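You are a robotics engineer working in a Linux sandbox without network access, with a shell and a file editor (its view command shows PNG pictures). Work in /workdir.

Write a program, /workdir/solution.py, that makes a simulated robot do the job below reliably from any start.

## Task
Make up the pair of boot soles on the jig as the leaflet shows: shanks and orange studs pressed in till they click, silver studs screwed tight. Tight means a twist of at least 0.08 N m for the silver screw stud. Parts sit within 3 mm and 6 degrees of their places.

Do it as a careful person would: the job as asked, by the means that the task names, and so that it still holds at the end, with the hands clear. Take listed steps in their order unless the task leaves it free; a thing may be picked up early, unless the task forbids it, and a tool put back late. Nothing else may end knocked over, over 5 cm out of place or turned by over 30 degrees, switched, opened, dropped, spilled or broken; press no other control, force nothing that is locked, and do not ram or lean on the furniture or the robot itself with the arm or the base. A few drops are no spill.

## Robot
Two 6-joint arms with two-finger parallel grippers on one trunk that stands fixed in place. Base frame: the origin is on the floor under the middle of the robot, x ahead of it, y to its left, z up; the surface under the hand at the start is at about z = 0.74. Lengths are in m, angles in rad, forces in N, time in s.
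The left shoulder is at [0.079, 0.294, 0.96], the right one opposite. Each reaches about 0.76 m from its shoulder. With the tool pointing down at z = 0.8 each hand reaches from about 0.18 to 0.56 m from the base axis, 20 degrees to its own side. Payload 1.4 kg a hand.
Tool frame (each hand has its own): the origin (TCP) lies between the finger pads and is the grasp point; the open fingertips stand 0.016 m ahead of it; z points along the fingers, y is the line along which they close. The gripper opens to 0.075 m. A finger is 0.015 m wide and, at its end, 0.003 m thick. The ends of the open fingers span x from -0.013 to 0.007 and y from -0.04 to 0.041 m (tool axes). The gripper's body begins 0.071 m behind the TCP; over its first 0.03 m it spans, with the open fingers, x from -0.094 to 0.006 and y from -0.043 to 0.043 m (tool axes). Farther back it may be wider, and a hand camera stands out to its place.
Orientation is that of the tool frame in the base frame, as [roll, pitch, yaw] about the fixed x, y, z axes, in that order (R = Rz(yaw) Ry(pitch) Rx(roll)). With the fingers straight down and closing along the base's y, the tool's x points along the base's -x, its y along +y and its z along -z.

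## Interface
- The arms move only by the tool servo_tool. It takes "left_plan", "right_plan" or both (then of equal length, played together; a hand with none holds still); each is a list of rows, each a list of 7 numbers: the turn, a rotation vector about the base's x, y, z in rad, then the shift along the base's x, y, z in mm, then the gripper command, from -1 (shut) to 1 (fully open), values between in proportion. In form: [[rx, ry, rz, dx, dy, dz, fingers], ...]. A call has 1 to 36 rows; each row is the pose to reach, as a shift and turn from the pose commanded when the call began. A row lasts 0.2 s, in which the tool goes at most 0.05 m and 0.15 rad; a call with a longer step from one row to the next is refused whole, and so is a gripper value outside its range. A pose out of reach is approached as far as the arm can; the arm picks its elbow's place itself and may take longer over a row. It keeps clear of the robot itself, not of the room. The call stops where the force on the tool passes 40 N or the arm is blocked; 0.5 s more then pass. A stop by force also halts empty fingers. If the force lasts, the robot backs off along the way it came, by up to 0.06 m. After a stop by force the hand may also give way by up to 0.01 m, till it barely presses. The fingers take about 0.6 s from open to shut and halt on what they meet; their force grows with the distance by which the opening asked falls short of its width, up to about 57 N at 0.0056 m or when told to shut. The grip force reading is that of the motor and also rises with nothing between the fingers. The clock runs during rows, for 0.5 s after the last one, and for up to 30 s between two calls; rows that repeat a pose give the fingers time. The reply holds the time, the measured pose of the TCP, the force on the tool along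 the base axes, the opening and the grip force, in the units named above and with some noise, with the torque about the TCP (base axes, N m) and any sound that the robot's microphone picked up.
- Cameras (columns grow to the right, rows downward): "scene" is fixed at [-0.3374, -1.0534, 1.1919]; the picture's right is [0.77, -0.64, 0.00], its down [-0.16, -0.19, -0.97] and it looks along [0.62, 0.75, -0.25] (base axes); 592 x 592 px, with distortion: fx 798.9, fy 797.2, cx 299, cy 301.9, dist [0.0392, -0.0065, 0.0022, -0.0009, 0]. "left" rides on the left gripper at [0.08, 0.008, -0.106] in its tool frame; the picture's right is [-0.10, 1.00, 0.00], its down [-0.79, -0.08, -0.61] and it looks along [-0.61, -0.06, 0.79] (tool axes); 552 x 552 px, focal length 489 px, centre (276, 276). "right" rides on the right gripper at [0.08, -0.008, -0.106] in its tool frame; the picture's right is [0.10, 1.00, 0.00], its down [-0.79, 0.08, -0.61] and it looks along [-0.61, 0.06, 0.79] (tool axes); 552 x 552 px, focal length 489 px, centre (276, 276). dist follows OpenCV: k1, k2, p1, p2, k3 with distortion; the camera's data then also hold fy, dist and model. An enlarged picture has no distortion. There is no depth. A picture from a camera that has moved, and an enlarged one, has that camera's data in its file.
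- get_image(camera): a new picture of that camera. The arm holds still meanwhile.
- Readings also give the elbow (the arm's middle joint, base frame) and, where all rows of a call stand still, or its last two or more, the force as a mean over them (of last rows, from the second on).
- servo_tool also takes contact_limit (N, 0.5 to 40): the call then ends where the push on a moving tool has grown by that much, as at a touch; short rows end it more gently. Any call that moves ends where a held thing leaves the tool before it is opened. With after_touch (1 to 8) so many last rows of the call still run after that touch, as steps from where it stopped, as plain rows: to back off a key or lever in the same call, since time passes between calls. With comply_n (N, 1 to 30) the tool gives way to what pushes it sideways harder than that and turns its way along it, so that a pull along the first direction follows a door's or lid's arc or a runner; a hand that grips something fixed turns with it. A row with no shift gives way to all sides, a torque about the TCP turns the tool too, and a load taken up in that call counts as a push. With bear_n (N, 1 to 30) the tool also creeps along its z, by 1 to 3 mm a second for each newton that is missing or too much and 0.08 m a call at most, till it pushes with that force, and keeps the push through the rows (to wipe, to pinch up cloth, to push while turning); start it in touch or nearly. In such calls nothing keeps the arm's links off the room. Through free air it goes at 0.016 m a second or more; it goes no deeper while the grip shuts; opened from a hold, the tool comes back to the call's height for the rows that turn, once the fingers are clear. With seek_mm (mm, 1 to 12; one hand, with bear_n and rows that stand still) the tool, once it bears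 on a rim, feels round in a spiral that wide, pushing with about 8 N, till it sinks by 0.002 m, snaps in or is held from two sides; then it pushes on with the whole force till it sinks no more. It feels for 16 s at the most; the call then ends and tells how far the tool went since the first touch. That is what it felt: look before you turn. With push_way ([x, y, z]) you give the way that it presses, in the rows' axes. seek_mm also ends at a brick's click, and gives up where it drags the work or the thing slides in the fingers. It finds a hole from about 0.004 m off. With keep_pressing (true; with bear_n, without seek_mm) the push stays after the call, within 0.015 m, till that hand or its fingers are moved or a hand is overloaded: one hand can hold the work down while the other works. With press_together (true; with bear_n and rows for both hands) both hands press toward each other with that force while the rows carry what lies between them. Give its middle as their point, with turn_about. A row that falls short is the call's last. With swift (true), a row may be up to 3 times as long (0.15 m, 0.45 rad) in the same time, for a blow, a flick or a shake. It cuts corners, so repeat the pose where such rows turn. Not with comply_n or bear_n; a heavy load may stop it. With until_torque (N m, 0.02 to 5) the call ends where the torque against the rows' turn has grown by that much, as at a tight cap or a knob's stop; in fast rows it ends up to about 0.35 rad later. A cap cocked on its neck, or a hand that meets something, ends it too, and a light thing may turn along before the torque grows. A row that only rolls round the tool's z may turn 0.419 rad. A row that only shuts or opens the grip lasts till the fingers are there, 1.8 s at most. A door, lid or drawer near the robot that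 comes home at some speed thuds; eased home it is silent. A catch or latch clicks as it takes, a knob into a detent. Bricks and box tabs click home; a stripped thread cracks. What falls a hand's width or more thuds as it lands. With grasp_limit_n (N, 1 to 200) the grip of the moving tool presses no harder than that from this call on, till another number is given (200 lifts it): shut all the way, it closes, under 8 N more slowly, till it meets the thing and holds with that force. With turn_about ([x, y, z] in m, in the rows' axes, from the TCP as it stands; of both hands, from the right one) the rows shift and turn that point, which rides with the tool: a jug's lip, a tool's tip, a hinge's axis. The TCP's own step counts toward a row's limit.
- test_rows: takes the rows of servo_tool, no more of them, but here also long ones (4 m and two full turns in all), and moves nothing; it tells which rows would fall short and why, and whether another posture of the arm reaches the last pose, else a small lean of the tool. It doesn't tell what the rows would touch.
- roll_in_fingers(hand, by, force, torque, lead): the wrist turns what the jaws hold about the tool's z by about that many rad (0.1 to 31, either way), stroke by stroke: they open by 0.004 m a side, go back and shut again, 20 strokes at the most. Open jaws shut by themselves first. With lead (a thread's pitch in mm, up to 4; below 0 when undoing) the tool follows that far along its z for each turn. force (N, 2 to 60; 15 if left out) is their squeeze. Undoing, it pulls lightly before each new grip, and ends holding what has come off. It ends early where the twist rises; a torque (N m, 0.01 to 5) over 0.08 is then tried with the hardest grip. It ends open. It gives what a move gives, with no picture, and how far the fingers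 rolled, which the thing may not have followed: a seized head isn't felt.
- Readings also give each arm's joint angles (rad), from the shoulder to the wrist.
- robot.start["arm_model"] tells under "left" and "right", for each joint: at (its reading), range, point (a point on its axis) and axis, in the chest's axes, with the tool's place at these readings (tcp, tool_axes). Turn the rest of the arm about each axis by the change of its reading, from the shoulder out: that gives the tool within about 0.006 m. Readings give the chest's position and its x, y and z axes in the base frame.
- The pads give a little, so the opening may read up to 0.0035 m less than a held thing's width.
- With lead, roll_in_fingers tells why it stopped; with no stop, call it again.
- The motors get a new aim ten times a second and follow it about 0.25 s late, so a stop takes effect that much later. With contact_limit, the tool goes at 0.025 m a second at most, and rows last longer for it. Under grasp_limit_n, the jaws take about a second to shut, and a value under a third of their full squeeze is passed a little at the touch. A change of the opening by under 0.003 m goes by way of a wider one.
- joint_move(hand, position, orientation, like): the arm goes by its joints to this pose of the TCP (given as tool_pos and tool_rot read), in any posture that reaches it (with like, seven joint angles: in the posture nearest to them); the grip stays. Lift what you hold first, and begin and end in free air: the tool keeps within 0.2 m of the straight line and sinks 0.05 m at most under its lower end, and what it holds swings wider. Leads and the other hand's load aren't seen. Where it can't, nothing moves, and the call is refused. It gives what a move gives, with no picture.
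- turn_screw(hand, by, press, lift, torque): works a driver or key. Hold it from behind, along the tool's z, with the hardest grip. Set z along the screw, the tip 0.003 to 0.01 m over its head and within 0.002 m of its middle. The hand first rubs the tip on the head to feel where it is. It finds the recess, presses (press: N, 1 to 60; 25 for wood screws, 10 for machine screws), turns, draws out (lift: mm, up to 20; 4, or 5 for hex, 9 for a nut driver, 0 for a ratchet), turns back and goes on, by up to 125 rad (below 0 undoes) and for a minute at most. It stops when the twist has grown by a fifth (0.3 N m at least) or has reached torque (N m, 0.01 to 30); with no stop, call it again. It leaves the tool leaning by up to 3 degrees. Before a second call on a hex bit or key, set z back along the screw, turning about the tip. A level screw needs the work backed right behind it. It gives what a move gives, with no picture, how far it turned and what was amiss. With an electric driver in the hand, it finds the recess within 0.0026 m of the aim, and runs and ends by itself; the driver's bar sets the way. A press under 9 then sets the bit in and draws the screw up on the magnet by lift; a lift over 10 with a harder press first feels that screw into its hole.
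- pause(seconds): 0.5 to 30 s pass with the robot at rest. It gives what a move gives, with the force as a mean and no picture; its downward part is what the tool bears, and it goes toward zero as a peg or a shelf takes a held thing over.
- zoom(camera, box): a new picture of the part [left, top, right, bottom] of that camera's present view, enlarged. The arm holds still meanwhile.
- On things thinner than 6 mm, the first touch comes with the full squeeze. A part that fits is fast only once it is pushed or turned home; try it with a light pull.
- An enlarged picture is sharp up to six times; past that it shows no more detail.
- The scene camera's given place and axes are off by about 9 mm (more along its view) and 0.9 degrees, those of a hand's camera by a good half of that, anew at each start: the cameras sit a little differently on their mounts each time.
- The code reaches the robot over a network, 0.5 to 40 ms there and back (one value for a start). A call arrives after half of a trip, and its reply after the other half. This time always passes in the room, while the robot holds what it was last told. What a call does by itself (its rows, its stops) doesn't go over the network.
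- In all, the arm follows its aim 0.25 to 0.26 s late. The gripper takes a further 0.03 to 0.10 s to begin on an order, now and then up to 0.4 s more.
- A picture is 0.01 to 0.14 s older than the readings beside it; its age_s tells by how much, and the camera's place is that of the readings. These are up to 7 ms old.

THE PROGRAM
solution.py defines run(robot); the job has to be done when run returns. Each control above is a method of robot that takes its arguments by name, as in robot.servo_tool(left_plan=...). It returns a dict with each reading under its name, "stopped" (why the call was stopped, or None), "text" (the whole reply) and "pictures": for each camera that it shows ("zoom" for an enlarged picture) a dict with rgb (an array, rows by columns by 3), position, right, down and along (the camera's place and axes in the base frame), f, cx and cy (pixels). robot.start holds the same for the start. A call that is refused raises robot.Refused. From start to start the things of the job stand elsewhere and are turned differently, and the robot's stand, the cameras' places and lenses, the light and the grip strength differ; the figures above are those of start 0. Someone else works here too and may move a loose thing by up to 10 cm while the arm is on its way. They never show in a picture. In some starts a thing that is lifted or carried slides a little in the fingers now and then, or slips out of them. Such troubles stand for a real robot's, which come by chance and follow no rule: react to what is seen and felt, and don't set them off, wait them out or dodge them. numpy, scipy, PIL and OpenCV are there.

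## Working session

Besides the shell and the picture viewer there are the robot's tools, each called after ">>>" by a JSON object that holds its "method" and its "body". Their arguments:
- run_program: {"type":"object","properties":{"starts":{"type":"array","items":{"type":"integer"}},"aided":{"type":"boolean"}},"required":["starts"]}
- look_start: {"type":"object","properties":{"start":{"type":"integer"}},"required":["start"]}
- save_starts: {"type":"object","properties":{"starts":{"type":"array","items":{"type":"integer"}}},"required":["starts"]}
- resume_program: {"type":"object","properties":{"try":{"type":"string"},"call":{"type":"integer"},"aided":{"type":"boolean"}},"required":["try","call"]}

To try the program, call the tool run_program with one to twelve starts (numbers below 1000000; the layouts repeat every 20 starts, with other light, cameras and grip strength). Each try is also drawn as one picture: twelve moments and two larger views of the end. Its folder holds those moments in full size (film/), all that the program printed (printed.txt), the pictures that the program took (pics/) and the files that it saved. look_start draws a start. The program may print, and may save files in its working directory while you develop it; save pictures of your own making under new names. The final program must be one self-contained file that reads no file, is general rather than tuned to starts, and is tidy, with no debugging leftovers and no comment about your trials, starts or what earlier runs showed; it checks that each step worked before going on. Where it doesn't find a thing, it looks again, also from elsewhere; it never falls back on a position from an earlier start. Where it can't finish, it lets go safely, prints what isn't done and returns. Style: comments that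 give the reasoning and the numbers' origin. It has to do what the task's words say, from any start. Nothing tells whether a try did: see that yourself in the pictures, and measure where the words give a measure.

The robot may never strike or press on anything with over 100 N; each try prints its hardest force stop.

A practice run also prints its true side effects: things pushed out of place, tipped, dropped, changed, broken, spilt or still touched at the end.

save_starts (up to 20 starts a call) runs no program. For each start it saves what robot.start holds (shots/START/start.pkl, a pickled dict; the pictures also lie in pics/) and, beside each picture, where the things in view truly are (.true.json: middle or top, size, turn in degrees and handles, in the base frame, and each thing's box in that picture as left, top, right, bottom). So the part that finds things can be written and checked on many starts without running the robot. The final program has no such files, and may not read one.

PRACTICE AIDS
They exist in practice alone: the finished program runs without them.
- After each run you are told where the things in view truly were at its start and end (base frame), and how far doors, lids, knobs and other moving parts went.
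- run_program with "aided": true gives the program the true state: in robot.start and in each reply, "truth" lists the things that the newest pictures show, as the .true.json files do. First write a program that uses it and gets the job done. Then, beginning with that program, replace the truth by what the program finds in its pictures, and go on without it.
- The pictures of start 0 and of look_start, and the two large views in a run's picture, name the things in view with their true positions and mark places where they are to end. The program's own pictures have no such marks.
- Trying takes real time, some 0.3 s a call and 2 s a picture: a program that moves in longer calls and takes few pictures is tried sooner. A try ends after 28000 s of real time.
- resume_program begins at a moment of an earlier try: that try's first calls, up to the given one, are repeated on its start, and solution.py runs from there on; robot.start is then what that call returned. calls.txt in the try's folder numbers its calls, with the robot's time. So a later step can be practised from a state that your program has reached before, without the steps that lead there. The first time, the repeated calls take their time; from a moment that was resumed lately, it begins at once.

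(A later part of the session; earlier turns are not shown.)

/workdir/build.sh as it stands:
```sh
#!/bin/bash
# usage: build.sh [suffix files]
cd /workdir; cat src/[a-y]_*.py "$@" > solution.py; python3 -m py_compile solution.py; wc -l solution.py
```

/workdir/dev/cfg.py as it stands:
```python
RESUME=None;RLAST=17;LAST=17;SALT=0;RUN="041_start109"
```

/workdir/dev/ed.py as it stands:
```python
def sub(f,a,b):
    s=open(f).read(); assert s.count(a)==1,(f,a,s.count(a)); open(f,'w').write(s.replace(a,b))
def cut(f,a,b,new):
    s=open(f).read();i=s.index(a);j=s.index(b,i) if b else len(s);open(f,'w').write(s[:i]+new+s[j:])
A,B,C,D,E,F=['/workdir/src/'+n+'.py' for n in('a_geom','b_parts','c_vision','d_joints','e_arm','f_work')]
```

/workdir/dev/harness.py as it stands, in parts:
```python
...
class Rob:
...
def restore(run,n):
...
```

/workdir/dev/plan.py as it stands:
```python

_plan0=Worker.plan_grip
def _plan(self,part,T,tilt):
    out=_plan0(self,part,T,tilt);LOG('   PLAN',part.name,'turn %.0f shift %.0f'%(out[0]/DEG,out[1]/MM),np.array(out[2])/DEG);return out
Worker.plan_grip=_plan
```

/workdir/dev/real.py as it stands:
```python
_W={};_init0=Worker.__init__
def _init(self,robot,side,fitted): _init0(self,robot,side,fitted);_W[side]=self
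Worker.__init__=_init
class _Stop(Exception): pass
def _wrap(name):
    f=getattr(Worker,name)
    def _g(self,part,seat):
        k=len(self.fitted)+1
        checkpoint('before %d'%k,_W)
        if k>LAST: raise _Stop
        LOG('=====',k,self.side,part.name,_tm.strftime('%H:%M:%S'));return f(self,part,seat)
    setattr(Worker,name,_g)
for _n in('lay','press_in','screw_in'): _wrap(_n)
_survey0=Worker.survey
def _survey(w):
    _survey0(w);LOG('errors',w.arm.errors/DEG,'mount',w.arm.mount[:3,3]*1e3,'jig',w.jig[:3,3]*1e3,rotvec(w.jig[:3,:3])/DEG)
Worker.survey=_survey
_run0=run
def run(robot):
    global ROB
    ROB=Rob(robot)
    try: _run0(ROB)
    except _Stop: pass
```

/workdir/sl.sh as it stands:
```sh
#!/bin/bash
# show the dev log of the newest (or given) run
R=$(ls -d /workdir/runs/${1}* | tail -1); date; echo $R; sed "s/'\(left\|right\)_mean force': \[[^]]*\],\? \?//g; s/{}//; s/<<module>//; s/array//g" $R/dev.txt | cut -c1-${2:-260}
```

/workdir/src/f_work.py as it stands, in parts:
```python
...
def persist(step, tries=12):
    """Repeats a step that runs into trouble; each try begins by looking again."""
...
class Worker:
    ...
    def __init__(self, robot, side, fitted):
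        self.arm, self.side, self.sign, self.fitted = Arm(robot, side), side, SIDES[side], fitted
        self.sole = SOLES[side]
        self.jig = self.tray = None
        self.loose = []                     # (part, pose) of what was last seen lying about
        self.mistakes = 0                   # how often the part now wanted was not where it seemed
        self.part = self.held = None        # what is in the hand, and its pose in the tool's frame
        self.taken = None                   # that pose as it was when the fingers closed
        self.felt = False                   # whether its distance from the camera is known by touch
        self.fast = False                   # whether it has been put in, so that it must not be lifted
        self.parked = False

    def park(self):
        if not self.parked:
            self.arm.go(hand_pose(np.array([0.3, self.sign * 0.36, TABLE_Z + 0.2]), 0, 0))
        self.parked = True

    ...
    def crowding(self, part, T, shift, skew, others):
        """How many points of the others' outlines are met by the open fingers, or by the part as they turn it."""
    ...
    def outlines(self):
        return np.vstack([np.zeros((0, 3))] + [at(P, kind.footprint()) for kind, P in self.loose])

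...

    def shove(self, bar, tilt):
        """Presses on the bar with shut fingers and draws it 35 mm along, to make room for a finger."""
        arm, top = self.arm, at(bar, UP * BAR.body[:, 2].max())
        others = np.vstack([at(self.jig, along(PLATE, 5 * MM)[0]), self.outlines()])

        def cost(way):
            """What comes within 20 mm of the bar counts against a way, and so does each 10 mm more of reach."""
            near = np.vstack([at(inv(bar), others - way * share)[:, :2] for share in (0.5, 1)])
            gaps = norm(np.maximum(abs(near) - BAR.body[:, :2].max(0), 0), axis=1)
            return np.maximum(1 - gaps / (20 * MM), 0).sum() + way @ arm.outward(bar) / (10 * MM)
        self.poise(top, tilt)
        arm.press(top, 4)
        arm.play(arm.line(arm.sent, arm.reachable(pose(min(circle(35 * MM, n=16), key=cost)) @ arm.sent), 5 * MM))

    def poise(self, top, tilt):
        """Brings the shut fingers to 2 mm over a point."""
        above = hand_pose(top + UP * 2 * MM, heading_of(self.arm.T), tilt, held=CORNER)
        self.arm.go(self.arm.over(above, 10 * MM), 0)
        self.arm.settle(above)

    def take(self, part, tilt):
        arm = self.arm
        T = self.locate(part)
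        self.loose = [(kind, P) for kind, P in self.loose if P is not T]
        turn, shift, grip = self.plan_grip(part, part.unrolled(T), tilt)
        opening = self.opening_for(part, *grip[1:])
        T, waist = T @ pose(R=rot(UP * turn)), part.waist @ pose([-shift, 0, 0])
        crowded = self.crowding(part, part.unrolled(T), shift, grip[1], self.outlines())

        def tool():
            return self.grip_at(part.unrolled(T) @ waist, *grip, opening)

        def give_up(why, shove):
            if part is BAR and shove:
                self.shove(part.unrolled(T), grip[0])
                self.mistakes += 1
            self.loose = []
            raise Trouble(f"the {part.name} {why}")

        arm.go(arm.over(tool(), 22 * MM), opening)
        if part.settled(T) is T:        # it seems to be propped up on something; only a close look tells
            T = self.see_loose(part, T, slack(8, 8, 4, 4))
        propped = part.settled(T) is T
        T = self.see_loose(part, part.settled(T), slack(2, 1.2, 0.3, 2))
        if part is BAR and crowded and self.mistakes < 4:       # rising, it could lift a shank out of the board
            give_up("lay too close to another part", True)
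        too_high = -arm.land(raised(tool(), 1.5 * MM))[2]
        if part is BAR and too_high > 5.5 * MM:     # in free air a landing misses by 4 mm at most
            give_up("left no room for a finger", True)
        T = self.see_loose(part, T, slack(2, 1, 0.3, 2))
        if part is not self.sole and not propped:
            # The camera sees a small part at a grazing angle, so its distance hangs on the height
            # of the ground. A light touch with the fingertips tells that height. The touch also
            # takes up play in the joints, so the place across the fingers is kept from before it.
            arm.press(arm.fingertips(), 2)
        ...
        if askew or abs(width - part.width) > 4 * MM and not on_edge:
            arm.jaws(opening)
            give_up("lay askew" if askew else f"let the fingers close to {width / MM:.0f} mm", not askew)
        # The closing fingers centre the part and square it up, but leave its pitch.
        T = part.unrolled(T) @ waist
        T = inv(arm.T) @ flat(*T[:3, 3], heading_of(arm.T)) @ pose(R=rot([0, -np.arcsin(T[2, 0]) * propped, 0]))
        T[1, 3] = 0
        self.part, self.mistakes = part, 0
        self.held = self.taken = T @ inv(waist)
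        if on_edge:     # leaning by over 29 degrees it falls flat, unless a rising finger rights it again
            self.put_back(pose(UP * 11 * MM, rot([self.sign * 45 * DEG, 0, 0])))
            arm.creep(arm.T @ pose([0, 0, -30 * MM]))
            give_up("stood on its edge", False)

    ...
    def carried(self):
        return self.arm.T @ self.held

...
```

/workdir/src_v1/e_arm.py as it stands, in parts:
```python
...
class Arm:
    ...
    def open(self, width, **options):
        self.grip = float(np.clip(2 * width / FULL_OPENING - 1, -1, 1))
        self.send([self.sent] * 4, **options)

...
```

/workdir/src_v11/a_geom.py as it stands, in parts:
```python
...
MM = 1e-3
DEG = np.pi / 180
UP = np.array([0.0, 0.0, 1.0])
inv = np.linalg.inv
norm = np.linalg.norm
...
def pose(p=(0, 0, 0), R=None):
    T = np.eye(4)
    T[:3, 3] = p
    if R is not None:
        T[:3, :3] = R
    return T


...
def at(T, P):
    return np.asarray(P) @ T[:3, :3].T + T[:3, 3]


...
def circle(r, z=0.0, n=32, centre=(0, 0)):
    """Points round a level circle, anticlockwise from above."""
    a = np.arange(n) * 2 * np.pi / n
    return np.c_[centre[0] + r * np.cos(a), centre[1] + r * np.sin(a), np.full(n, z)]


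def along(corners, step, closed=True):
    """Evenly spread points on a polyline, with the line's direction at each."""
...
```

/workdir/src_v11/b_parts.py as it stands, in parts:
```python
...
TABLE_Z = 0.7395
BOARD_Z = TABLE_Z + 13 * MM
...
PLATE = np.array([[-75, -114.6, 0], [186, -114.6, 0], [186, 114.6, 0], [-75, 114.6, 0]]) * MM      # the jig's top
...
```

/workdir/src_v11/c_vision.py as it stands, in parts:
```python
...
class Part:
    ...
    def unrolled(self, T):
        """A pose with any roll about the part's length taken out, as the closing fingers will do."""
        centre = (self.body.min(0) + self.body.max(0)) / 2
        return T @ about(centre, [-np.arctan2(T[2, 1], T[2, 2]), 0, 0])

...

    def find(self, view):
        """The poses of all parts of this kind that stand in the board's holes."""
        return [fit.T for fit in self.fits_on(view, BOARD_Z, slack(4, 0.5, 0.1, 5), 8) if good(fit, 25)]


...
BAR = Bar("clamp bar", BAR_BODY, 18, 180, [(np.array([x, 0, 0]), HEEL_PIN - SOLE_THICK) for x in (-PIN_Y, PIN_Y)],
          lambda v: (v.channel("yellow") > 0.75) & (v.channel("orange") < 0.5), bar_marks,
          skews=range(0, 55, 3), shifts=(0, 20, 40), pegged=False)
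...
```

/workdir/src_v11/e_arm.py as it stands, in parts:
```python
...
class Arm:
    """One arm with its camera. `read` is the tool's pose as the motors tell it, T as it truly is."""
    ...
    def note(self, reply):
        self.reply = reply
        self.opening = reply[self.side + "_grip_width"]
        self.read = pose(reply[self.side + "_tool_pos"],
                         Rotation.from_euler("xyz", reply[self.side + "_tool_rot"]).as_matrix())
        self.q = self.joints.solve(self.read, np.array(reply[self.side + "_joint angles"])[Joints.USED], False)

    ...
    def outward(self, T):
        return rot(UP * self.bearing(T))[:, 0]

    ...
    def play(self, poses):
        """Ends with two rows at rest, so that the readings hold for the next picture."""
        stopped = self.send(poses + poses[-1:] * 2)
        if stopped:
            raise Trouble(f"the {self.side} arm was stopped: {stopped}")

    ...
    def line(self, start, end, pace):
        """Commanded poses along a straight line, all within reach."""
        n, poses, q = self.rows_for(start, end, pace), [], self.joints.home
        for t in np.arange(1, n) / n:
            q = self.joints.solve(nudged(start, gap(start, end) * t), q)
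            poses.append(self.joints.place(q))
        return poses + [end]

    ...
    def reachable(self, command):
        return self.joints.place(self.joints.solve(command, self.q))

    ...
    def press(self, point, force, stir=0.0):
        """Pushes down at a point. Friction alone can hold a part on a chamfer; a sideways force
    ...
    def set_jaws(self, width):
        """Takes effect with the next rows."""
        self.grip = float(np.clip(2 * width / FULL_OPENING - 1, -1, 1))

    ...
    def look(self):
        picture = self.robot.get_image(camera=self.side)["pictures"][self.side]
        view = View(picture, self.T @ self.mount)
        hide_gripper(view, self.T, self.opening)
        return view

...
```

```bash
cd /workdir; ./sl.sh 042_start109 170 | grep -v "fit fits_on\|fit measure\|fit see_jig\|LAND\|settle" | head -90
```

```text
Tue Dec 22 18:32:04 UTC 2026
/workdir/runs/042_start109
CHECKPOINT before 3 0
===== 3 right clamp bar 18:21:44
#1 t=174.9  right go<search<locate  (4, ([0.2, -0.0, 22.0])) -> [657.6 -320.5 801.3] F [1.5, -1.0, 0.0] M [0.0, -0.03, 0.02] w 0.0491 0.0   1.3s
#2 t=178.9  right go<search<locate  (17, ([-210.4, 6.4, 88.8])) -> [448.6 -316.3 901.9] F [-0.6, -0.3, 0.5] M [-0.04, 0.02, 0.0] w 0.075 0.0   2.8s
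#3 pic 1 right ['search', 'locate'] 1.0s
   PLAN clamp bar turn 180 shift 20 [41.0 12.0 0.0]
#4 t=187.4  right go<take<once  (19, ([184.5, -9.5, -111.8])) -> [630.1 -323.8 787.6] F [-1.7, -0.1, 0.4] M [0.01, 0.03, 0.01] w 0.0417 0.0   5.8s
#5 pic 2 right ['see_loose', 'take'] 1.3s
   fit see_loose share 0.90 n 251 x [2.8 2.8 -0.4 0.1 -0.4 -0.4 -0.0 0.1] doubt [0.5 0.2 0.3 0.3 0.1 0.1] T [668.7 -341.4 752.1] [-0.2 -0.4 -67.1]
#6 t=188.8  right go<poise<shove  (4, ([-2.7, 1.1, 21.0])) -> [629.4 -323.9 802.3] F [-7.7, -1.8, 0.4] M [-0.02, -0.09, -0.06] w 0.0417 0.0   0.9s
#7 t=191.2  right go<poise<shove  (9, ([18.6, -17.9, -24.1])) -> [649.7 -342.2 784.9] F [-0.6, -0.7, 0.0] M [-0.02, -0.03, 0.02] w 0.0 41.0   1.5s
#12 t=202.5  right press<shove<give_up  (4, ([-14.0, 3.1, -23.5])) -> [650.2 -336.7 773.8] F [-1.1, -0.1, 4.0] M [-0.01, -0.09, -0.04] w 0.0 40.6   2.4s
   PRESS (4,)  moved [-2.0 1.4 -4.1] [0.3 0.4 0.1]
#13 t=204.9  right shove<give_up<take  (9, ([-0.6, 34.9, -0.0])) -> [650.5 -319.3 773.8] F [0.1, -2.2, 4.4] M [-0.11, -0.01, 0.01] w 0.0 41.1   5.3s
PRINT Trying again: the clamp bar lay too close to another part.
#14 t=207.1  right go<search<locate  (8, ([13.3, -17.1, 44.0])) -> [649.0 -316.5 789.1] F [0.8, 1.3, 0.9] M [0.03, -0.01, -0.01] w 0.0 40.8   3.9s
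#15 t=211.3  right go<search<locate  (18, ([-151.4, 4.0, 100.6])) -> [497.9 -314.9 897.3] F [0.2, 0.3, 0.5] M [-0.02, 0.01, 0.03] w 0.0743 0.0   3.8s
#16 pic 3 right ['search', 'locate'] 2.3s
   PLAN clamp bar turn 180 shift 0 [43.0 12.0 0.0]
#17 t=218.8  right go<take<once  (17, ([141.5, -23.7, -108.2])) -> [638.0 -336.7 787.3] F [-2.4, -0.1, 1.2] M [-0.01, 0.01, 0.04] w 0.0415 0.1   6.0s
#18 pic 4 right ['see_loose', 'take'] 0.9s
   fit see_loose share 0.87 n 262 x [2.5 2.6 -0.5 0.1 -0.5 -0.5 -0.0 0.2] doubt [0.4 0.2 0.2 0.3 0.1 0.1] T [667.7 -337.5 752.0] [-0.2 -0.5 -67.3]
#19 t=220.3  right go<poise<shove  (4, ([-2.1, 2.4, 21.3])) -> [636.8 -334.8 801.3] F [-8.1, -1.5, -0.5] M [0.04, -0.09, 0.08] w 0.0415 0.1   1.1s
#20 t=222.2  right go<poise<shove  (7, ([9.7, -0.7, -24.1])) -> [645.9 -336.5 784.6] F [-0.6, -0.4, 0.0] M [-0.01, 0.02, 0.03] w 0.0 40.7   1.6s
#23 t=228.3  right press<shove<give_up  (4, ([-13.7, 3.1, -23.6])) -> [649.5 -334.7 773.8] F [-0.4, 0.0, 5.4] M [0.06, 0.01, -0.01] w 0.0 40.6   2.5s
   PRESS (4,)  moved [-1.2 -0.1 -1.3] [-0.1 0.1 -0.0]
#24 t=230.7  right shove<give_up<take  (9, ([-0.7, 34.9, -0.0])) -> [651.9 -306.5 773.3] F [-5.9, -1.3, 4.0] M [-0.11, -0.09, -0.01] w 0.0 40.6   5.5s
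PRINT Trying again: the clamp bar lay too close to another part.
#25 t=232.7  right go<search<locate  (7, ([14.3, -9.3, 43.6])) -> [649.7 -306.0 786.7] F [6.4, 1.3, -1.8] M [0.0, -0.01, 0.02] w 0.0 40.8   2.9s
#26 t=237.1  right go<search<locate  (19, ([-203.1, 39.5, 105.3])) -> [448.4 -267.1 900.2] F [4.7, 0.8, 1.0] M [-0.02, 0.05, 0.04] w 0.0749 0.0   3.3s
#27 pic 5 right ['search', 'locate'] 1.4s
   PLAN clamp bar turn 180 shift 20 [43.0 12.0 0.0]
#28 t=245.3  right go<take<once  (19, ([184.8, -50.0, -112.1])) -> [631.8 -315.8 786.8] F [-2.1, -0.1, 0.2] M [0.03, 0.03, 0.03] w 0.042 0.0   6.0s
#29 pic 6 right ['see_loose', 'take'] 0.9s
   fit see_loose share 0.90 n 246 x [2.9 1.5 -0.6 0.1 -0.5 -0.5 0.0 0.1] doubt [0.5 0.2 0.2 0.3 0.1 0.1] T [667.7 -333.8 751.9] [-0.2 -0.5 -67.1]
#30 t=246.6  right go<poise<shove  (3, ([-1.4, 1.2, 20.5])) -> [631.1 -314.5 801.1] F [0.5, -0.6, -1.0] M [0.04, -0.06, -0.01] w 0.042 0.0   1.1s
#31 t=249.0  right go<poise<shove  (9, ([16.0, -17.9, -23.6])) -> [646.6 -335.3 785.9] F [-2.7, 0.2, -0.3] M [0.03, 0.02, 0.0] w 0.0 38.2   2.2s
#36 t=260.3  right press<shove<give_up  (4, ([-13.8, 3.0, -23.5])) -> [649.8 -329.7 773.8] F [-1.1, 0.6, 3.4] M [0.01, -0.01, 0.01] w 0.0 38.2   2.7s
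   PRESS (4,)  moved [-1.2 0.7 -0.9] [0.0 0.1 -0.0]
#37 t=262.6  right shove<give_up<take  (9, ([-0.7, 34.8, -0.0])) -> [650.0 -310.1 773.3] F [-1.3, -2.6, 4.2] M [-0.12, -0.06, -0.02] w 0.0 38.4   5.2s
PRINT Trying again: the clamp bar lay too close to another part.
#38 t=264.8  right go<search<locate  (8, ([13.3, -16.3, 44.5])) -> [649.3 -311.0 788.8] F [3.1, 0.6, 1.0] M [-0.05, 0.04, -0.04] w 0.0 38.6   4.5s
#39 t=269.2  right go<search<locate  (19, ([-201.0, -53.5, 105.4])) -> [448.0 -362.3 901.9] F [-0.3, 0.0, 0.2] M [0.02, 0.02, -0.01] w 0.0748 0.3   4.7s
#40 pic 7 right ['search', 'locate'] 0.8s
   PLAN clamp bar turn 180 shift 0 [43.0 12.0 0.0]
#41 t=277.0  right go<take<once  (19, ([191.0, 30.7, -112.4])) -> [637.7 -332.2 787.5] F [-1.7, -0.7, 0.6] M [-0.02, 0.08, 0.03] w 0.0422 0.0   6.4s
#42 pic 8 right ['see_loose', 'take'] 0.9s
   fit see_loose share 0.89 n 267 x [1.8 2.8 -0.4 0.1 -0.5 -0.4 -0.0 0.2] doubt [0.3 0.2 0.2 0.3 0.1 0.1] T [667.0 -330.5 752.1] [-0.2 -0.5 -67.0]
#43 t=278.5  right go<poise<shove  (4, ([-1.8, 0.9, 21.4])) -> [637.4 -330.3 800.3] F [-3.5, -0.8, -0.4] M [0.01, -0.06, 0.01] w 0.0422 0.1   1.2s
#44 t=280.7  right go<poise<shove  (7, ([9.3, 1.7, -24.1])) -> [647.5 -328.8 786.0] F [10.2, 0.7, -1.1] M [0.01, 0.12, 0.06] w 0.0 40.5   1.8s
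#46 t=284.5  right press<shove<give_up  (4, ([-13.7, 2.9, -23.4])) -> [649.3 -328.2 774.5] F [7.4, 1.2, 3.7] M [0.04, 0.11, 0.02] w 0.0 40.9   2.6s
   PRESS (4,)  moved [-0.9 0.4 -0.3] [-0.5 -0.0 -0.2]
#47 t=286.8  right shove<give_up<take  (9, ([-0.7, 34.8, -0.0])) -> [648.8 -308.8 773.4] F [0.3, -1.8, 4.3] M [-0.05, -0.09, -0.01] w 0.0 40.4   5.4s
PRINT Trying again: the clamp bar lay too close to another part.
#48 t=288.8  right go<search<locate  (7, ([13.1, -17.1, 43.9])) -> [651.7 -306.0 793.8] F [1.0, -0.3, 0.4] M [0.03, -0.02, 0.01] w 0.0 40.9   3.2s
#49 t=293.2  right go<search<locate  (19, ([-200.1, -6.5, 105.2])) -> [447.5 -315.9 900.8] F [0.8, 0.0, -0.2] M [-0.01, 0.04, 0.03] w 0.0745 0.1   3.0s
#50 pic 9 right ['search', 'locate'] 0.8s
   PLAN clamp bar turn 180 shift 20 [41.0 12.0 0.0]
#51 t=301.2  right go<take<once  (18, ([181.3, 4.2, -111.8])) -> [628.1 -310.1 787.8] F [-2.1, -0.7, 0.1] M [-0.01, 0.06, 0.03] w 0.0415 0.0   4.6s
#52 pic 10 right ['see_loose', 'take'] 1.3s
   fit see_loose share 0.91 n 254 x [3.0 3.4 -0.7 0.1 -0.4 -0.4 -0.0 0.2] doubt [0.5 0.2 0.3 0.3 0.1 0.1] T [666.1 -327.1 751.8] [-0.2 -0.4 -66.7]
#53 t=303.6  right land<take<once  (9, ([12.9, 4.1, -20.4])) -> [642.8 -304.6 768.4] F [-0.8, -0.4, 1.0] M [0.0, 0.03, 0.03] w 0.0415 0.1   1.7s
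#54 pic 11 right ['see_loose', 'take'] 0.8s
   fit see_loose share 0.59 n 133 x [2.0 1.9 0.2 0.1 -0.1 -0.1 0.5 -0.3] doubt [0.7 0.2 0.2 0.3 0.1 0.2] T [668.7 -328.2 751.9] [-0.2 -0.6 -66.8]
#55 t=304.9  right press<take<once  (3, ([-5.6, 1.7, -10.9])) -> [641.3 -304.2 764.9] F [-1.4, -0.6, 2.1] M [0.03, 0.0, 0.02] w 0.0415 0.0   2.4s
   PRESS (2,)  moved [-1.4 0.4 -3.5] [0.1 0.0 -0.1]
#56 pic 12 right ['see_loose', 'take'] 1.0s
   fit see_loose share 0.47 n 104 x [-3.1 -1.2 -0.4 0.1 0.2 0.5 -0.7 -0.1] doubt [0.6 0.2 0.2 0.3 0.1 0.2] T [666.4 -325.8 752.5] [-0.0 -0.4 -66.3]
#61 t=316.4  right jaws<take<once  (3, ([0.0, 0.0, 0.0])) -> [641.3 -304.9 765.4] F [-0.1, -0.8, 0.8] M [0.02, 0.01, -0.03] w 0.0197 0.8   3.4s
#62 t=317.8  right jaws<take<once  (3, ([0.0, 0.0, 0.0])) -> [641.5 -304.7 765.3] F [-0.3, -0.4, 0.3] M [0.02, -0.03, -0.01] w 0.0415 0.1   3.7s
PRINT Trying again: the clamp bar lay askew.
#63 t=319.2  right go<search<locate  (4, ([0.1, 1.1, 21.6])) -> [640.6 -304.4 781.9] F [-8.8, -1.6, 1.2] M [0.03, -0.08, 0.01] w 0.0419 0.0   3.0s
#64 t=323.8  right go<search<locate  (20, ([-193.2, -10.7, 113.1])) -> [447.6 -316.3 901.7] F [-2.8, 0.1, -0.2] M [0.03, 0.04, 0.0] w 0.0746 0.1   4.7s
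#65 pic 13 right ['search', 'locate'] 0.9s
   PLAN clamp bar turn 180 shift 20 [43.0 3.0 0.0]
#66 t=331.6  right go<take<once  (19, ([182.9, 2.9, -111.9])) -> [628.8 -311.1 787.9] F [-2.8, -0.8, 0.6] M [0.01, 0.05, 0.02] w 0.0378 0.0   7.3s
#67 pic 14 right ['see_loose', 'take'] 0.9s
   fit see_loose share 0.72 n 183 x [2.9 3.3 -0.5 0.0 -0.4 -0.2 0.2 0.1] doubt [0.7 0.2 0.3 0.3 0.1 0.1] T [669.6 -326.8 752.0] [-0.1 -0.3 -59.6]
#68 t=334.0  right land<take<once  (9, ([13.8, 4.3, -20.4])) -> [644.8 -306.4 768.9] F [0.2, -0.6, 0.5] M [0.02, 0.02, 0.02] w 0.0378 0.1   2.8s
#69 pic 15 right ['see_loose', 'take'] 0.9s
   fit see_loose share 0.48 n 105 x [0.5 2.4 0.3 0.2 0.1 1.2 -0.6 -0.2] doubt [0.8 0.2 0.2 0.3 0.1 0.1] T [672.0 -326.1 752.3] [0.1 -0.4 -58.5]
#70 t=335.3  right press<take<once  (3, ([-5.7, 1.7, -11.1])) -> [643.4 -305.4 764.6] F [1.8, -0.7, 2.3] M [0.05, 0.08, 0.06] w 0.0378 0.0   3.1s
   PRESS (2,)  moved [-1.4 1.0 -4.4] [-0.0 0.5 0.0]
#71 pic 16 right ['see_loose', 'take'] 1.5s
   fit see_loose share 0.45 n 95 x [-2.3 -0.3 -0.3 0.1 0.2 0.1 -1.5 -0.4] doubt [0.6 0.2 0.1 0.3 0.1 0.2] T [670.5 -324.3 752.4] [0.2 -0.3 -58.4]
#76 t=347.2  right jaws<take<once  (3, ([0.0, 0.0, 0.0])) -> [643.2 -304.2 765.0] F [-1.1, -0.3, -0.2] M [0.03, 0.04, 0.02] w 0.0175 52.9   4.2s
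#77 t=354.2  right go<enter<once  (36, ([-132.0, 281.3, 34.5])) -> [537.6 -43.7 834.4] F [5.1, 1.9, -0.6] M [-0.03, 0.05, 0.01] w 0.0 41.1 stopped in row 31 (right hand):
   TEXT ['stopped in row 31 (right hand): the held thing left the tool; the commanded pose is now the measured one']
```

```bash
cd /workdir; ./sl.sh 042_start109 170 | grep -v "fit fits_on\|fit measure\|fit see_jig\|LAND\|settle" | awk '/#77 /{p=1} p' | grep "PLAN\|PRINT\|see_loose share\|jaws\|stopped" | sed -e 's/x \[.*doubt \[[^]]*\]//' | head -40; grep -n "def bar_marks" -A22 src/c_vision.py; grep -l "shove" runs/03[789]*/dev.txt runs/040*/dev.txt
```

```text
#77 t=354.2  right go<enter<once  (36, ([-132.0, 281.3, 34.5])) -> [537.6 -43.7 834.4] F [5.1, 1.9, -0.6] M [-0.03, 0.05, 0.01] w 0.0 41.1 stopped in row 31 (right hand):
   TEXT ['stopped in row 31 (right hand): the held thing left the tool; the commanded pose is now the measured one']
PRINT Trying again: the right arm was stopped: stopped in row 31 (right hand): the held thing left the tool; the commanded pose is now the measured one.
   PLAN clamp bar turn 0 shift 0 [31.0 -0.0 -0.0]
   fit see_loose share 0.80 n 239  T [583.9 -85.2 761.0] [78.1 56.6 73.2]
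   fit see_loose share 0.78 n 231  T [583.9 -83.8 760.1] [78.6 56.0 73.9]
   fit see_loose share 0.13 n 39  T [581.6 -84.3 760.4] [80.3 54.6 75.7]
PRINT Trying again: the clamp bar is no longer where it was seen.
   PLAN clamp bar turn 0 shift 0 [33.0 -0.0 -0.0]
   fit see_loose share 0.05 n 14  T [594.5 -100.4 738.6] [-0.1 0.1 72.2]
PRINT Trying again: the clamp bar is no longer where it was seen.
   PLAN clamp bar turn 0 shift 0 [31.0 -0.0 -0.0]
   fit see_loose share 0.66 n 155  T [582.0 -99.4 763.2] [79.0 56.8 73.9]
   fit see_loose share 0.43 n 96  T [581.5 -98.6 762.8] [79.6 56.5 74.4]
   fit see_loose share 0.66 n 199  T [582.2 -96.5 761.9] [80.1 55.6 74.7]
#101 t=398.6  right jaws<take<once  (3, ([0.0, 0.0, 0.0])) -> [574.5 -104.1 771.0] F [-0.9, -0.1, 1.0] M [0.0, -0.02, 0.02] w 0.0099 53.5   3.0s
#102 t=402.3  right go<put_back<take  (28, ([-10.3, -316.1, 7.0])) -> [610.2 -265.7 819.8] F [-7.4, -0.8, 0.2] M [-0.05, -0.11, -0.02] w 0.0001 41.1 stopped in row 16 (ri
   TEXT ['stopped in row 16 (right hand): the held thing left the tool; the commanded pose is now the measured one']
PRINT Trying again: the right arm was stopped: stopped in row 16 (right hand): the held thing left the tool; the commanded pose is now the measured one.
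   PLAN clamp bar turn 0 shift 0 [35.0 -6.0 -0.0]
   fit see_loose share 0.49 n 146  T [627.5 -172.3 752.4] [77.6 52.6 59.4]
   fit see_loose share 0.40 n 120  T [627.8 -172.3 752.3] [77.9 52.2 59.7]
   fit see_loose share 0.44 n 131  T [627.7 -175.2 749.5] [77.1 52.7 58.4]
#113 t=424.3  right jaws<take<once  (3, ([0.0, 0.0, 0.0])) -> [618.0 -182.4 758.7] F [0.2, -1.9, 0.3] M [0.13, -0.07, -0.01] w 0.0098 52.8   1.8s
#115 t=431.4  right jaws<let_go<put_back  (3, ([0.0, 0.0, 0.0])) -> [556.9 -421.9 769.3] F [-1.3, -0.7, 1.5] M [0.07, 0.06, 0.05] w 0.0297 0.1   3.3s
PRINT Trying again: the clamp bar stood on its edge.
   PLAN clamp bar turn 0 shift 0 [31.0 -0.0 -0.0]
   fit see_loose share 0.95 n 286  T [574.1 -424.5 751.2] [0.2 -0.4 4.4]
   fit see_loose share 0.93 n 278  T [574.7 -424.7 750.8] [0.2 -0.5 4.3]
   fit see_loose share 0.90 n 270  T [573.2 -424.8 751.5] [0.1 -0.1 4.2]
#127 t=451.4  right jaws<take<once  (3, ([0.0, 0.0, 0.0])) -> [555.6 -423.2 765.3] F [0.2, -1.0, 1.5] M [0.03, -0.01, 0.03] w 0.0172 52.8   2.7s
#141 t=472.7  right jaws<let_go<lay  (3, ([0.0, 0.0, 0.0])) -> [513.4 10.7 777.1] F [2.2, 1.2, -0.2] M [-0.05, -0.01, 0.0] w 0.0304 0.1   2.1s
   PLAN shank turn 180 shift 0 [25.0 0.0 8.0]
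   fit see_loose share 0.82 n 115  T [618.7 -307.4 751.4] [0.2 0.2 -86.7]
   fit see_loose share 0.70 n 84  T [619.6 -307.7 751.7] [0.2 0.2 -86.6]
   fit see_loose share 0.71 n 85  T [618.7 -305.4 753.4] [0.5 0.5 -86.3]
#152 t=494.0  right jaws<take<once  (3, ([0.0, 0.0, 0.0])) -> [602.1 -302.1 771.6] F [0.3, -0.7, 0.6] M [0.03, 0.06, 0.06] w 0.0126 53.3   2.1s
#181 t=537.1  right jaws<let_go<press_in  (3, ([0.0, 0.0, 0.0])) -> [553.9 -47.6 777.4] F [0.9, -0.1, 0.2] M [0.01, -0.02, 0.02] w 0.0258 0.0   1.9s
248:def bar_marks(view, T, floor=None):
249-    """Its outline, and the holes in the face that shows. Both faces are alike."""
250-    face = BAR_BODY[:, 2].max() * (at(inv(T), view.camera[:3, 3])[2] > 0)
251-    P, D = rounds([(x, 0, face) for x in (-PIN_Y, PIN_Y)], 3.9 * MM, 1 * MM)
252-    return [rim(view, T, BAR_BODY, "yellow", 0.15), Marks(P, -D if face else D, "red", "edge", 0.15)]
253-
254-
255-def print_marks(side):
256-    """The outline of a sole, printed on the jig."""
257-    return Marks(*along(sole_outline(side), 3 * MM), "ink", "line", 0.025, 0.5 * MM).placed(
258-        pose([0, SIDES[side] * PIN_Y, 0]))
259-
260-
261-def plate_sides():
262-    P, D = along(PLATE, 4 * MM)
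263-    return Marks(P, D, "grey", "edge", 0.08).only(abs(D[:, 0]) > 0.5)
264-
265-
266-def sight_jig(view):
267-    """First the grey plate, which faces the robot give or take; then its edges; then the print."""
268-    T = find_shape(view, view.channel("grey") > -0.22, PLATE, JIG_Z, np.arange(-40, 41, 4) * DEG)
269-    edges = Marks(*along(PLATE, 4 * MM), "grey", "edge", 0.08)
270-    T = Fit(view, lambda *_: [edges], T, slack(15, 12, 4, 4), MIDDLE, 36).T
runs/037_start45/dev.txt
runs/038_start63/dev.txt
runs/040_start40/dev.txt
```

```bash
cd /workdir; cat > /tmp/e.py <<'E'
exec(open('/workdir/dev/ed.py').read())
cut(F,'    def shove(self, bar, tilt):','    def poise(self, top, tilt):','''    def shove(self, bar, tilt):
        """Makes room for a finger: hooks the corner of the shut fingers into the bar's nearer hole and draws
        it along. The soft arm gets some 25 mm far for 35 asked, and the bar follows like a trailer."""
        arm = self.arm
        end = min((point for point, _ in BAR.pins), key=lambda point: at(bar, point) @ arm.outward(bar))
        others = at(inv(bar), np.vstack([at(self.jig, along(PLATE, 5 * MM)[0]), self.outlines()]))[:, :2]
        follows = np.c_[np.ones(len(others)), 0.5 + others[:, 0] / end[0] / 2]

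        def cost(way):
            """What comes within 20 mm of the bar counts against a way, and so does each 10 mm more of reach."""
            near = np.vstack([others - follows * (way @ bar[:3, :2]) * share for share in (0.35, 0.7)])
            gaps = norm(np.maximum(abs(near) - BAR.body[:, :2].max(0), 0), axis=1)
            return np.maximum(1 - gaps / (20 * MM), 0).sum() + way @ arm.outward(bar) / (10 * MM)
        hole = at(bar, end + UP * BAR.body[:, 2].max())
        self.poise(hole, tilt)
        arm.press(hole, 3, stir=1.5)
        arm.play(arm.line(arm.sent, arm.reachable(pose(min(circle(35 * MM, n=16), key=cost)) @ arm.sent), 5 * MM))

''')
E
python3 /tmp/e.py; cat > dev/res.py <<'E'
_play0=Arm.play
def _play(self,poses):
    sh=_sys._getframe(1).f_code.co_name=='shove'
    if sh: v=self.look();cv2.imwrite('o%03d.jpg'%ROB.pics,v.rgb[...,::-1])
    _play0(self,poses)
    if sh: v=self.look();cv2.imwrite('o%03d.jpg'%ROB.pics,v.rgb[...,::-1])
Arm.play=_play
def run(robot):
    global ROB
    ROB=Rob(robot);import glob
    run_=RUN;n=sorted(int(f.split('ck_')[1][:-4]) for f in glob.glob(f'/workdir/runs/{run_}/ck_*'))[2]
    W=restore(run_,n);_W.update(W)
    for w in W.values(): w.arm.note(ROB.start);w.arm.sent=w.arm.rest=w.arm.read;w.arm.set_jaws(w.arm.opening);w.loose=[]
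    w=W['right']
    persist(lambda: w.take(BAR,25*DEG),6)
    w.park()
E
./build.sh dev/harness.py dev/cfg.py dev/real.py dev/plan.py dev/res.py
```

```text
1701 solution.py
```

>>> {"method": "resume_program", "body": {"try": "041_start109", "call": 91}}

```text
start 109: the program ran to its end; ended at 358 s after 83 calls; force stops 0; side effects: sole bar is still touched; picture: runs/043_start109/film.png
truly, at the start (base frame, m): left boot sole middle [0.576, 0.349, 0.757], turned -94.0 degrees; right boot sole middle [0.568, -0.438, 0.757], turned -85.0 degrees; yellow clamp bar middle [0.662, -0.315, 0.758], turned -87.0 degrees; black shank middle [0.612, 0.22, 0.754], turned -2.0 degrees; orange stud middle [0.516, 0.199, 0.756], turned -92.0 degrees; orange stud middle [0.518, 0.249, 0.756], turned -92.0 degrees; orange stud middle [0.561, 0.197, 0.756], turned -92.0 degrees; orange stud middle [0.562, 0.247, 0.756], turned -92.0 degrees; silver screw stud middle [0.471, 0.2, 0.757], turned -92.0 degrees; silver screw stud middle [0.473, 0.25, 0.757], turned -92.0 degrees; black shank middle [0.601, -0.308, 0.754], turned 3.0 degrees; orange stud middle [0.505, -0.288, 0.756], turned -87.0 degrees; orange stud middle [0.508, -0.338, 0.756], turned -87.0 degrees; orange stud middle [0.55, -0.286, 0.756], turned -87.0 degrees; orange stud middle [0.553, -0.336, 0.756], turned -87.0 degrees; silver screw stud middle [0.46, -0.29, 0.757], turned -87.0 degrees
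truly, at the end (base frame, m): left boot sole middle [0.567, 0.068, 0.756], turned -90.0 degrees; right boot sole middle [0.566, -0.039, 0.756], turned -90.0 degrees; yellow clamp bar middle [0.28, -0.361, 0.923], turned 0.0 degrees; black shank middle [0.612, 0.22, 0.754], turned -2.0 degrees; orange stud middle [0.516, 0.199, 0.756], turned -92.0 degrees; orange stud middle [0.518, 0.249, 0.756], turned -92.0 degrees; orange stud middle [0.561, 0.197, 0.756], turned -92.0 degrees; orange stud middle [0.562, 0.247, 0.756], turned -92.0 degrees; silver screw stud middle [0.471, 0.2, 0.757], turned -92.0 degrees; black shank middle [0.601, -0.309, 0.754], turned 3.0 degrees; orange stud middle [0.505, -0.288, 0.756], turned -87.0 degrees; orange stud middle [0.508, -0.338, 0.756], turned -87.0 degrees; orange stud middle [0.55, -0.286, 0.756], turned -87.0 degrees; orange stud middle [0.553, -0.336, 0.756], turned -87.0 degrees; silver screw stud middle [0.46, -0.29, 0.757], turned -87.0 degrees; silver screw stud middle [0.463, -0.34, 0.757], turned -87.0 degrees
Trying again: the clamp bar lay too close to another part.
Trying again: the clamp bar lay too close to another part.
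Trying again: the clamp bar lay too close to another part.
Trying again: the clamp bar lay too close to another part.
Trying again: the clamp bar lay askew.
```

```bash
cd /workdir; ./sl.sh 043_start109 170 | grep -v "fit fits_on\|fit measure\|fit see_jig\|settle\|go<" | sed -e 's/x \[.*doubt \[[^]]*\]//' | head -70
```

```text
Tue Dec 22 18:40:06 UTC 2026
/workdir/runs/043_start109
#3 pic 1 right ['search', 'locate'] 1.6s
   PLAN clamp bar turn 180 shift 20 [41.0 12.0 0.0]
#5 pic 2 right ['see_loose', 'take'] 1.9s
   fit see_loose share 0.85 n 237  T [668.3 -341.7 751.7] [-0.2 -0.4 -67.2]
   LAND lead [1.2 -1.3 0.6] [-0.3 -0.1 0.0] off [-0.8 1.2 0.7] [-0.1 0.0 0.0]
   LAND lead [0.2 -1.9 0.5] [-0.2 0.1 -0.0] off [1.6 1.0 0.2] [-0.1 -0.3 0.0]
   LAND lead [1.2 -2.0 0.7] [-0.2 0.1 -0.0] off [-1.7 0.2 -0.3] [-0.1 0.1 -0.0]
   LAND lead [0.2 -2.6 0.7] [-0.1 0.2 -0.0] off [1.7 1.0 -0.1] [-0.0 -0.1 0.0]
#12 t=206.1  right press<shove<give_up  (12, ([-9.5, 1.7, -16.2])) -> [633.6 -289.9 774.6] F [-1.6, 0.1, 3.5] M [-0.02, 0.01, 0.01] w 0.0 40.8   9.7s
   PRESS (3,) {'stir': 1.5} moved [1.3 -0.5 -0.8] [-0.1 -0.1 -0.2]
#13 pic 3 right ['shove', 'give_up'] 1.4s
#14 t=208.5  right shove<give_up<take  (9, ([-0.2, 34.9, -0.0])) -> [629.8 -257.6 768.9] F [0.4, -0.4, 1.4] M [-0.05, -0.04, 0.0] w 0.0 41.0   7.7s
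#15 pic 4 right ['shove', 'give_up'] 1.3s
PRINT Trying again: the clamp bar lay too close to another part.
#18 pic 5 right ['search', 'locate'] 2.4s
   PLAN clamp bar turn 180 shift 0 [43.0 12.0 0.0]
#20 pic 6 right ['see_loose', 'take'] 1.0s
   fit see_loose share 0.85 n 256  T [667.4 -338.8 751.8] [-0.2 -0.4 -66.9]
   LAND lead [1.5 0.2 0.9] [-0.2 0.1 0.0] off [-0.3 -0.1 1.2] [-0.1 -0.2 -0.0]
   LAND lead [1.7 -0.1 0.4] [-0.1 -0.0 0.1] off [-0.3 0.4 0.7] [-0.1 0.1 -0.2]
#25 t=235.3  right press<shove<give_up  (12, ([-9.7, 1.7, -16.3])) -> [627.6 -285.5 771.6] F [6.8, 1.4, 1.8] M [0.07, -0.02, 0.0] w 0.0 40.5   7.1s
   PRESS (3,) {'stir': 1.5} moved [-1.2 1.5 -4.6] [-0.2 0.4 0.0]
#26 pic 7 right ['shove', 'give_up'] 1.2s
#27 t=237.7  right shove<give_up<take  (9, ([-0.0, 35.0, -0.0])) -> [630.2 -263.9 773.1] F [-0.3, -1.8, 2.0] M [-0.08, -0.05, -0.02] w 0.0 40.4   8.6s
#28 pic 8 right ['shove', 'give_up'] 1.3s
PRINT Trying again: the clamp bar lay too close to another part.
#31 pic 9 right ['search', 'locate'] 1.2s
   PLAN clamp bar turn 180 shift 20 [41.0 18.0 0.0]
#33 pic 10 right ['see_loose', 'take'] 2.0s
   fit see_loose share 0.94 n 276  T [664.6 -323.5 752.0] [-0.2 -0.3 -72.9]
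   LAND lead [-0.2 -0.5 -0.5] [-0.4 0.1 0.0] off [2.2 1.1 0.6] [0.1 -0.3 0.0]
   LAND lead [0.4 -1.0 -0.1] [-0.5 0.2 -0.0] off [-1.0 0.9 -0.8] [0.1 -0.1 0.1]
   LAND lead [-0.4 -1.4 0.2] [-0.3 0.3 0.1] off [1.3 0.8 -0.6] [-0.3 -0.2 -0.2]
   LAND lead [-0.7 -1.4 -0.5] [-0.2 0.4 0.2] off [0.4 -0.0 1.2] [-0.3 -0.2 -0.2]
#40 t=270.4  right press<shove<give_up  (12, ([-9.3, 1.5, -16.1])) -> [629.9 -269.4 771.7] F [1.0, 0.3, 2.9] M [-0.02, 0.03, 0.0] w 0.0001 38.0   13.4s
   PRESS (3,) {'stir': 1.5} moved [-2.6 1.5 -5.8] [-0.2 0.8 0.1]
#41 pic 11 right ['shove', 'give_up'] 1.7s
#42 t=273.0  right shove<give_up<take  (10, ([-13.4, 32.3, -0.0])) -> [623.1 -252.0 773.0] F [2.2, -1.3, 0.9] M [-0.05, -0.05, -0.02] w 0.0001 38.1   10.8s
#43 pic 12 right ['shove', 'give_up'] 1.0s
PRINT Trying again: the clamp bar lay too close to another part.
#46 pic 13 right ['search', 'locate'] 0.9s
   PLAN clamp bar turn 180 shift 0 [43.0 15.0 0.0]
#48 pic 14 right ['see_loose', 'take'] 1.2s
   fit see_loose share 0.91 n 272  T [660.0 -309.8 752.2] [-0.2 -0.5 -70.7]
   LAND lead [0.9 -0.2 -0.3] [-0.1 -0.0 0.1] off [-0.3 -1.3 -0.7] [-0.4 -0.2 -0.1]
   LAND lead [-0.0 -0.5 -0.0] [0.0 0.2 0.1] off [1.5 0.4 -0.4] [-0.3 -0.3 -0.0]
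   LAND lead [-0.4 -0.9 -0.1] [0.1 0.3 0.3] off [0.6 0.6 0.1] [-0.0 -0.2 -0.2]
#54 t=302.6  right press<shove<give_up  (12, ([-9.2, 1.4, -16.0])) -> [623.6 -255.7 771.6] F [-0.1, -1.1, 2.2] M [-0.04, 0.03, 0.03] w 0.0 40.7   9.6s
   PRESS (3,) {'stir': 1.5} moved [-2.1 1.4 -4.9] [-0.0 0.6 0.2]
#55 pic 15 right ['shove', 'give_up'] 1.2s
#56 t=305.0  right shove<give_up<take  (9, ([-13.4, 32.3, -0.0])) -> [616.5 -237.1 772.9] F [1.7, -1.9, 2.5] M [-0.03, -0.06, -0.03] w 0.0 40.8   8.0s
#57 pic 16 right ['shove', 'give_up'] 1.7s
PRINT Trying again: the clamp bar lay too close to another part.
#60 pic 17 right ['search', 'locate'] 0.9s
   PLAN clamp bar turn 180 shift 40 [37.0 15.0 0.0]
#62 pic 18 right ['see_loose', 'take'] 1.0s
   fit see_loose share 0.90 n 226  T [654.8 -293.4 751.6] [-0.2 -0.3 -68.7]
#63 t=321.1  right land<take<persist  (9, ([12.3, 5.0, -20.5])) -> [624.8 -254.5 769.1] F [-0.3, -0.2, 0.3] M [-0.01, 0.05, -0.01] w 0.0435 0.1   3.5s
   LAND lead [0.6 -1.5 0.5] [-0.4 -0.2 0.2] off [2.0 -0.1 0.8] [0.0 0.0 -0.2]
#64 pic 19 right ['see_loose', 'take'] 1.2s
   fit see_loose share 0.66 n 124  T [655.6 -291.9 752.2] [-0.2 -0.2 -68.2]
#65 t=322.3  right press<take<persist  (3, ([-6.9, 0.2, -10.7])) -> [623.7 -254.6 765.6] F [0.8, 0.1, 2.2] M [0.04, 0.0, 0.01] w 0.0435 0.3   5.8s
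   PRESS (2,)  moved [-1.0 -0.0 -3.5] [-0.1 -0.0 0.1]
#66 pic 20 right ['see_loose', 'take'] 1.3s
   fit see_loose share 0.64 n 121  T [653.5 -290.4 752.3] [-0.2 -0.0 -67.9]
   LAND lead [0.9 -0.9 0.5] [-0.1 -0.1 0.2] off [-0.5 -1.1 -0.1] [-0.4 -0.3 -0.1]
#68 t=326.6  right jaws<take<persist  (3, ([0.0, 0.0, 0.0])) -> [622.0 -252.7 767.1] F [-0.9, -0.5, 0.5] M [-0.03, 0.01, 0.03] w 0.0194 0.0   2.2s
#69 t=327.9  right jaws<take<persist  (3, ([0.0, 0.0, 0.0])) -> [622.5 -252.5 767.4] F [-0.9, -0.3, 0.9] M [0.0, 0.01, 0.02] w 0.0435 0.1   1.5s
```

```bash
cd /workdir; cat > /tmp/e.py <<'E'
exec(open('/workdir/dev/ed.py').read())
cut(F,'    def shove(self, bar, tilt):','    def poise(self, top, tilt):','''    def draw_aside(self, bar, length):
        """Moves the hand on the level, the way that gives the bar most room. The soft arm stays some 10 mm short."""
        arm = self.arm
        others = np.vstack([at(self.jig, along(PLATE, 5 * MM)[0]), self.outlines()])

        def cost(way):
            """What comes within 20 mm of the bar counts against a way, and so does each 10 mm more of reach."""
            near = np.vstack([at(inv(bar), others - way * share)[:, :2] for share in (0.3, 0.7)])
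            gaps = norm(np.maximum(abs(near) - BAR.body[:, :2].max(0), 0), axis=1)
            return np.maximum(1 - gaps / (20 * MM), 0).sum() + way @ arm.outward(bar) / (10 * MM)
        arm.play(arm.line(arm.sent, arm.reachable(pose(min(circle(length, n=16), key=cost)) @ arm.sent), 5 * MM))

    def shove(self, bar, tilt):
        """Makes room for a finger. Shut fingers slide on the bar's top, so their corner hooks into its nearer hole."""
        holes = [at(bar, point + UP * BAR.body[:, 2].max()) for point, _ in BAR.pins]
        hole = min(holes, key=lambda point: point @ self.arm.outward(bar))
        self.poise(hole, tilt)
        self.arm.press(hole, 3, stir=1.5)
        self.draw_aside(bar, 35 * MM)

''')
sub(F,'''        crowded = self.crowding(part, part.unrolled(T), shift, grip[1], self.outlines())
''','')
sub(F,'''                self.mistakes += 1
            self.loose = []
''','''            self.loose = []
''')
sub(F,'''        if part is BAR and crowded and self.mistakes < 4:       # rising, it could lift a shank out of the board
            give_up("lay too close to another part", True)
''','')
sub(F,'''        self.held = self.taken = T @ inv(waist)
''','''        self.held = self.taken = T @ inv(waist)
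        if part is BAR and self.gaps(self.carried(), self.outlines()).min(initial=1) < 4 * MM:
            self.draw_aside(self.carried(), 22 * MM)    # rising against a shank, it would fling that out of the board
''')
sub(F,'''            near = np.vstack([at(inv(bar), others - way * share)[:, :2] for share in (0.3, 0.7)])
            gaps = norm(np.maximum(abs(near) - BAR.body[:, :2].max(0), 0), axis=1)
''','''            gaps = BAR.gaps(bar, np.vstack([others - way * 0.3, others - way * 0.7]))
''')
sub(F,'self.gaps(self.carried()','BAR.gaps(self.carried()')
sub(C,'''    def find(self, view):
        fits = [fit for z in (BOARD_Z, TABLE_Z''','''    def gaps(self, T, points):
        """How far each point is from the bar, seen from above."""
        return norm(np.maximum(abs(at(inv(T), points)[:, :2]) - self.body[:, :2].max(0), 0), axis=1)

    def find(self, view):
        fits = [fit for z in (BOARD_Z, TABLE_Z''')
E
python3 /tmp/e.py; grep -n "^def at" -A4 src/a_geom.py; cat > dev/res.py <<'E'
_play0=Arm.play
def _play(self,poses):
    sh=_sys._getframe(1).f_code.co_name=='draw_aside'
    if sh: v=self.look();cv2.imwrite('o%03d.jpg'%ROB.pics,v.rgb[...,::-1])
    _play0(self,poses)
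    if sh: v=self.look();cv2.imwrite('o%03d.jpg'%ROB.pics,v.rgb[...,::-1])
Arm.play=_play
def run(robot):
    global ROB
    ROB=Rob(robot);import glob
    run_=RUN;n=sorted(int(f.split('ck_')[1][:-4]) for f in glob.glob(f'/workdir/runs/{run_}/ck_*'))[2]
    W=restore(run_,n);_W.update(W)
    for w in W.values(): w.arm.note(ROB.start);w.arm.sent=w.arm.rest=w.arm.read;w.arm.set_jaws(w.arm.opening);w.loose=[]
    w=W['right']
    BAR.shifts=(0,)
    persist(lambda: w.take(BAR,25*DEG),6)
    w.park()
E
./build.sh dev/harness.py dev/cfg.py dev/real.py dev/plan.py dev/res.py
```

```text
54:def at(T, P):
55-    return np.asarray(P) @ T[:3, :3].T + T[:3, 3]
56-
57-
58-def raised(T, dz):
1705 solution.py
```

>>> {"method": "resume_program", "body": {"try": "041_start109", "call": 91}}

```text
start 109: the program ran to its end; ended at 203 s after 16 calls; force stops 0; side effects: sole bar is still touched; picture: runs/044_start109/film.png
truly, at the start (base frame, m): left boot sole middle [0.576, 0.349, 0.757], turned -94.0 degrees; right boot sole middle [0.568, -0.438, 0.757], turned -85.0 degrees; yellow clamp bar middle [0.662, -0.315, 0.758], turned -87.0 degrees; black shank middle [0.612, 0.22, 0.754], turned -2.0 degrees; orange stud middle [0.516, 0.199, 0.756], turned -92.0 degrees; orange stud middle [0.518, 0.249, 0.756], turned -92.0 degrees; orange stud middle [0.561, 0.197, 0.756], turned -92.0 degrees; orange stud middle [0.562, 0.247, 0.756], turned -92.0 degrees; silver screw stud middle [0.471, 0.2, 0.757], turned -92.0 degrees; silver screw stud middle [0.473, 0.25, 0.757], turned -92.0 degrees; black shank middle [0.601, -0.308, 0.754], turned 3.0 degrees; orange stud middle [0.505, -0.288, 0.756], turned -87.0 degrees; orange stud middle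 [0.508, -0.338, 0.756], turned -87.0 degrees; orange stud middle [0.55, -0.286, 0.756], turned -87.0 degrees; orange stud middle [0.553, -0.336, 0.756], turned -87.0 degrees; silver screw stud middle [0.46, -0.29, 0.757], turned -87.0 degrees
truly, at the end (base frame, m): left boot sole middle [0.567, 0.068, 0.756], turned -90.0 degrees; right boot sole middle [0.566, -0.039, 0.756], turned -90.0 degrees; yellow clamp bar middle [0.281, -0.361, 0.924], turned 0.0 degrees; black shank middle [0.612, 0.22, 0.754], turned -2.0 degrees; orange stud middle [0.516, 0.199, 0.756], turned -92.0 degrees; orange stud middle [0.518, 0.249, 0.756], turned -92.0 degrees; orange stud middle [0.561, 0.197, 0.756], turned -92.0 degrees; orange stud middle [0.562, 0.247, 0.756], turned -92.0 degrees; silver screw stud middle [0.471, 0.2, 0.757], turned -92.0 degrees; black shank middle [0.601, -0.309, 0.754], turned 3.0 degrees; orange stud middle [0.505, -0.288, 0.756], turned -87.0 degrees; orange stud middle [0.508, -0.338, 0.756], turned -87.0 degrees; orange stud middle [0.55, -0.286, 0.756], turned -87.0 degrees; orange stud middle [0.553, -0.336, 0.756], turned -87.0 degrees; silver screw stud middle [0.46, -0.29, 0.757], turned -87.0 degrees; silver screw stud middle [0.463, -0.34, 0.757], turned -87.0 degrees
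```

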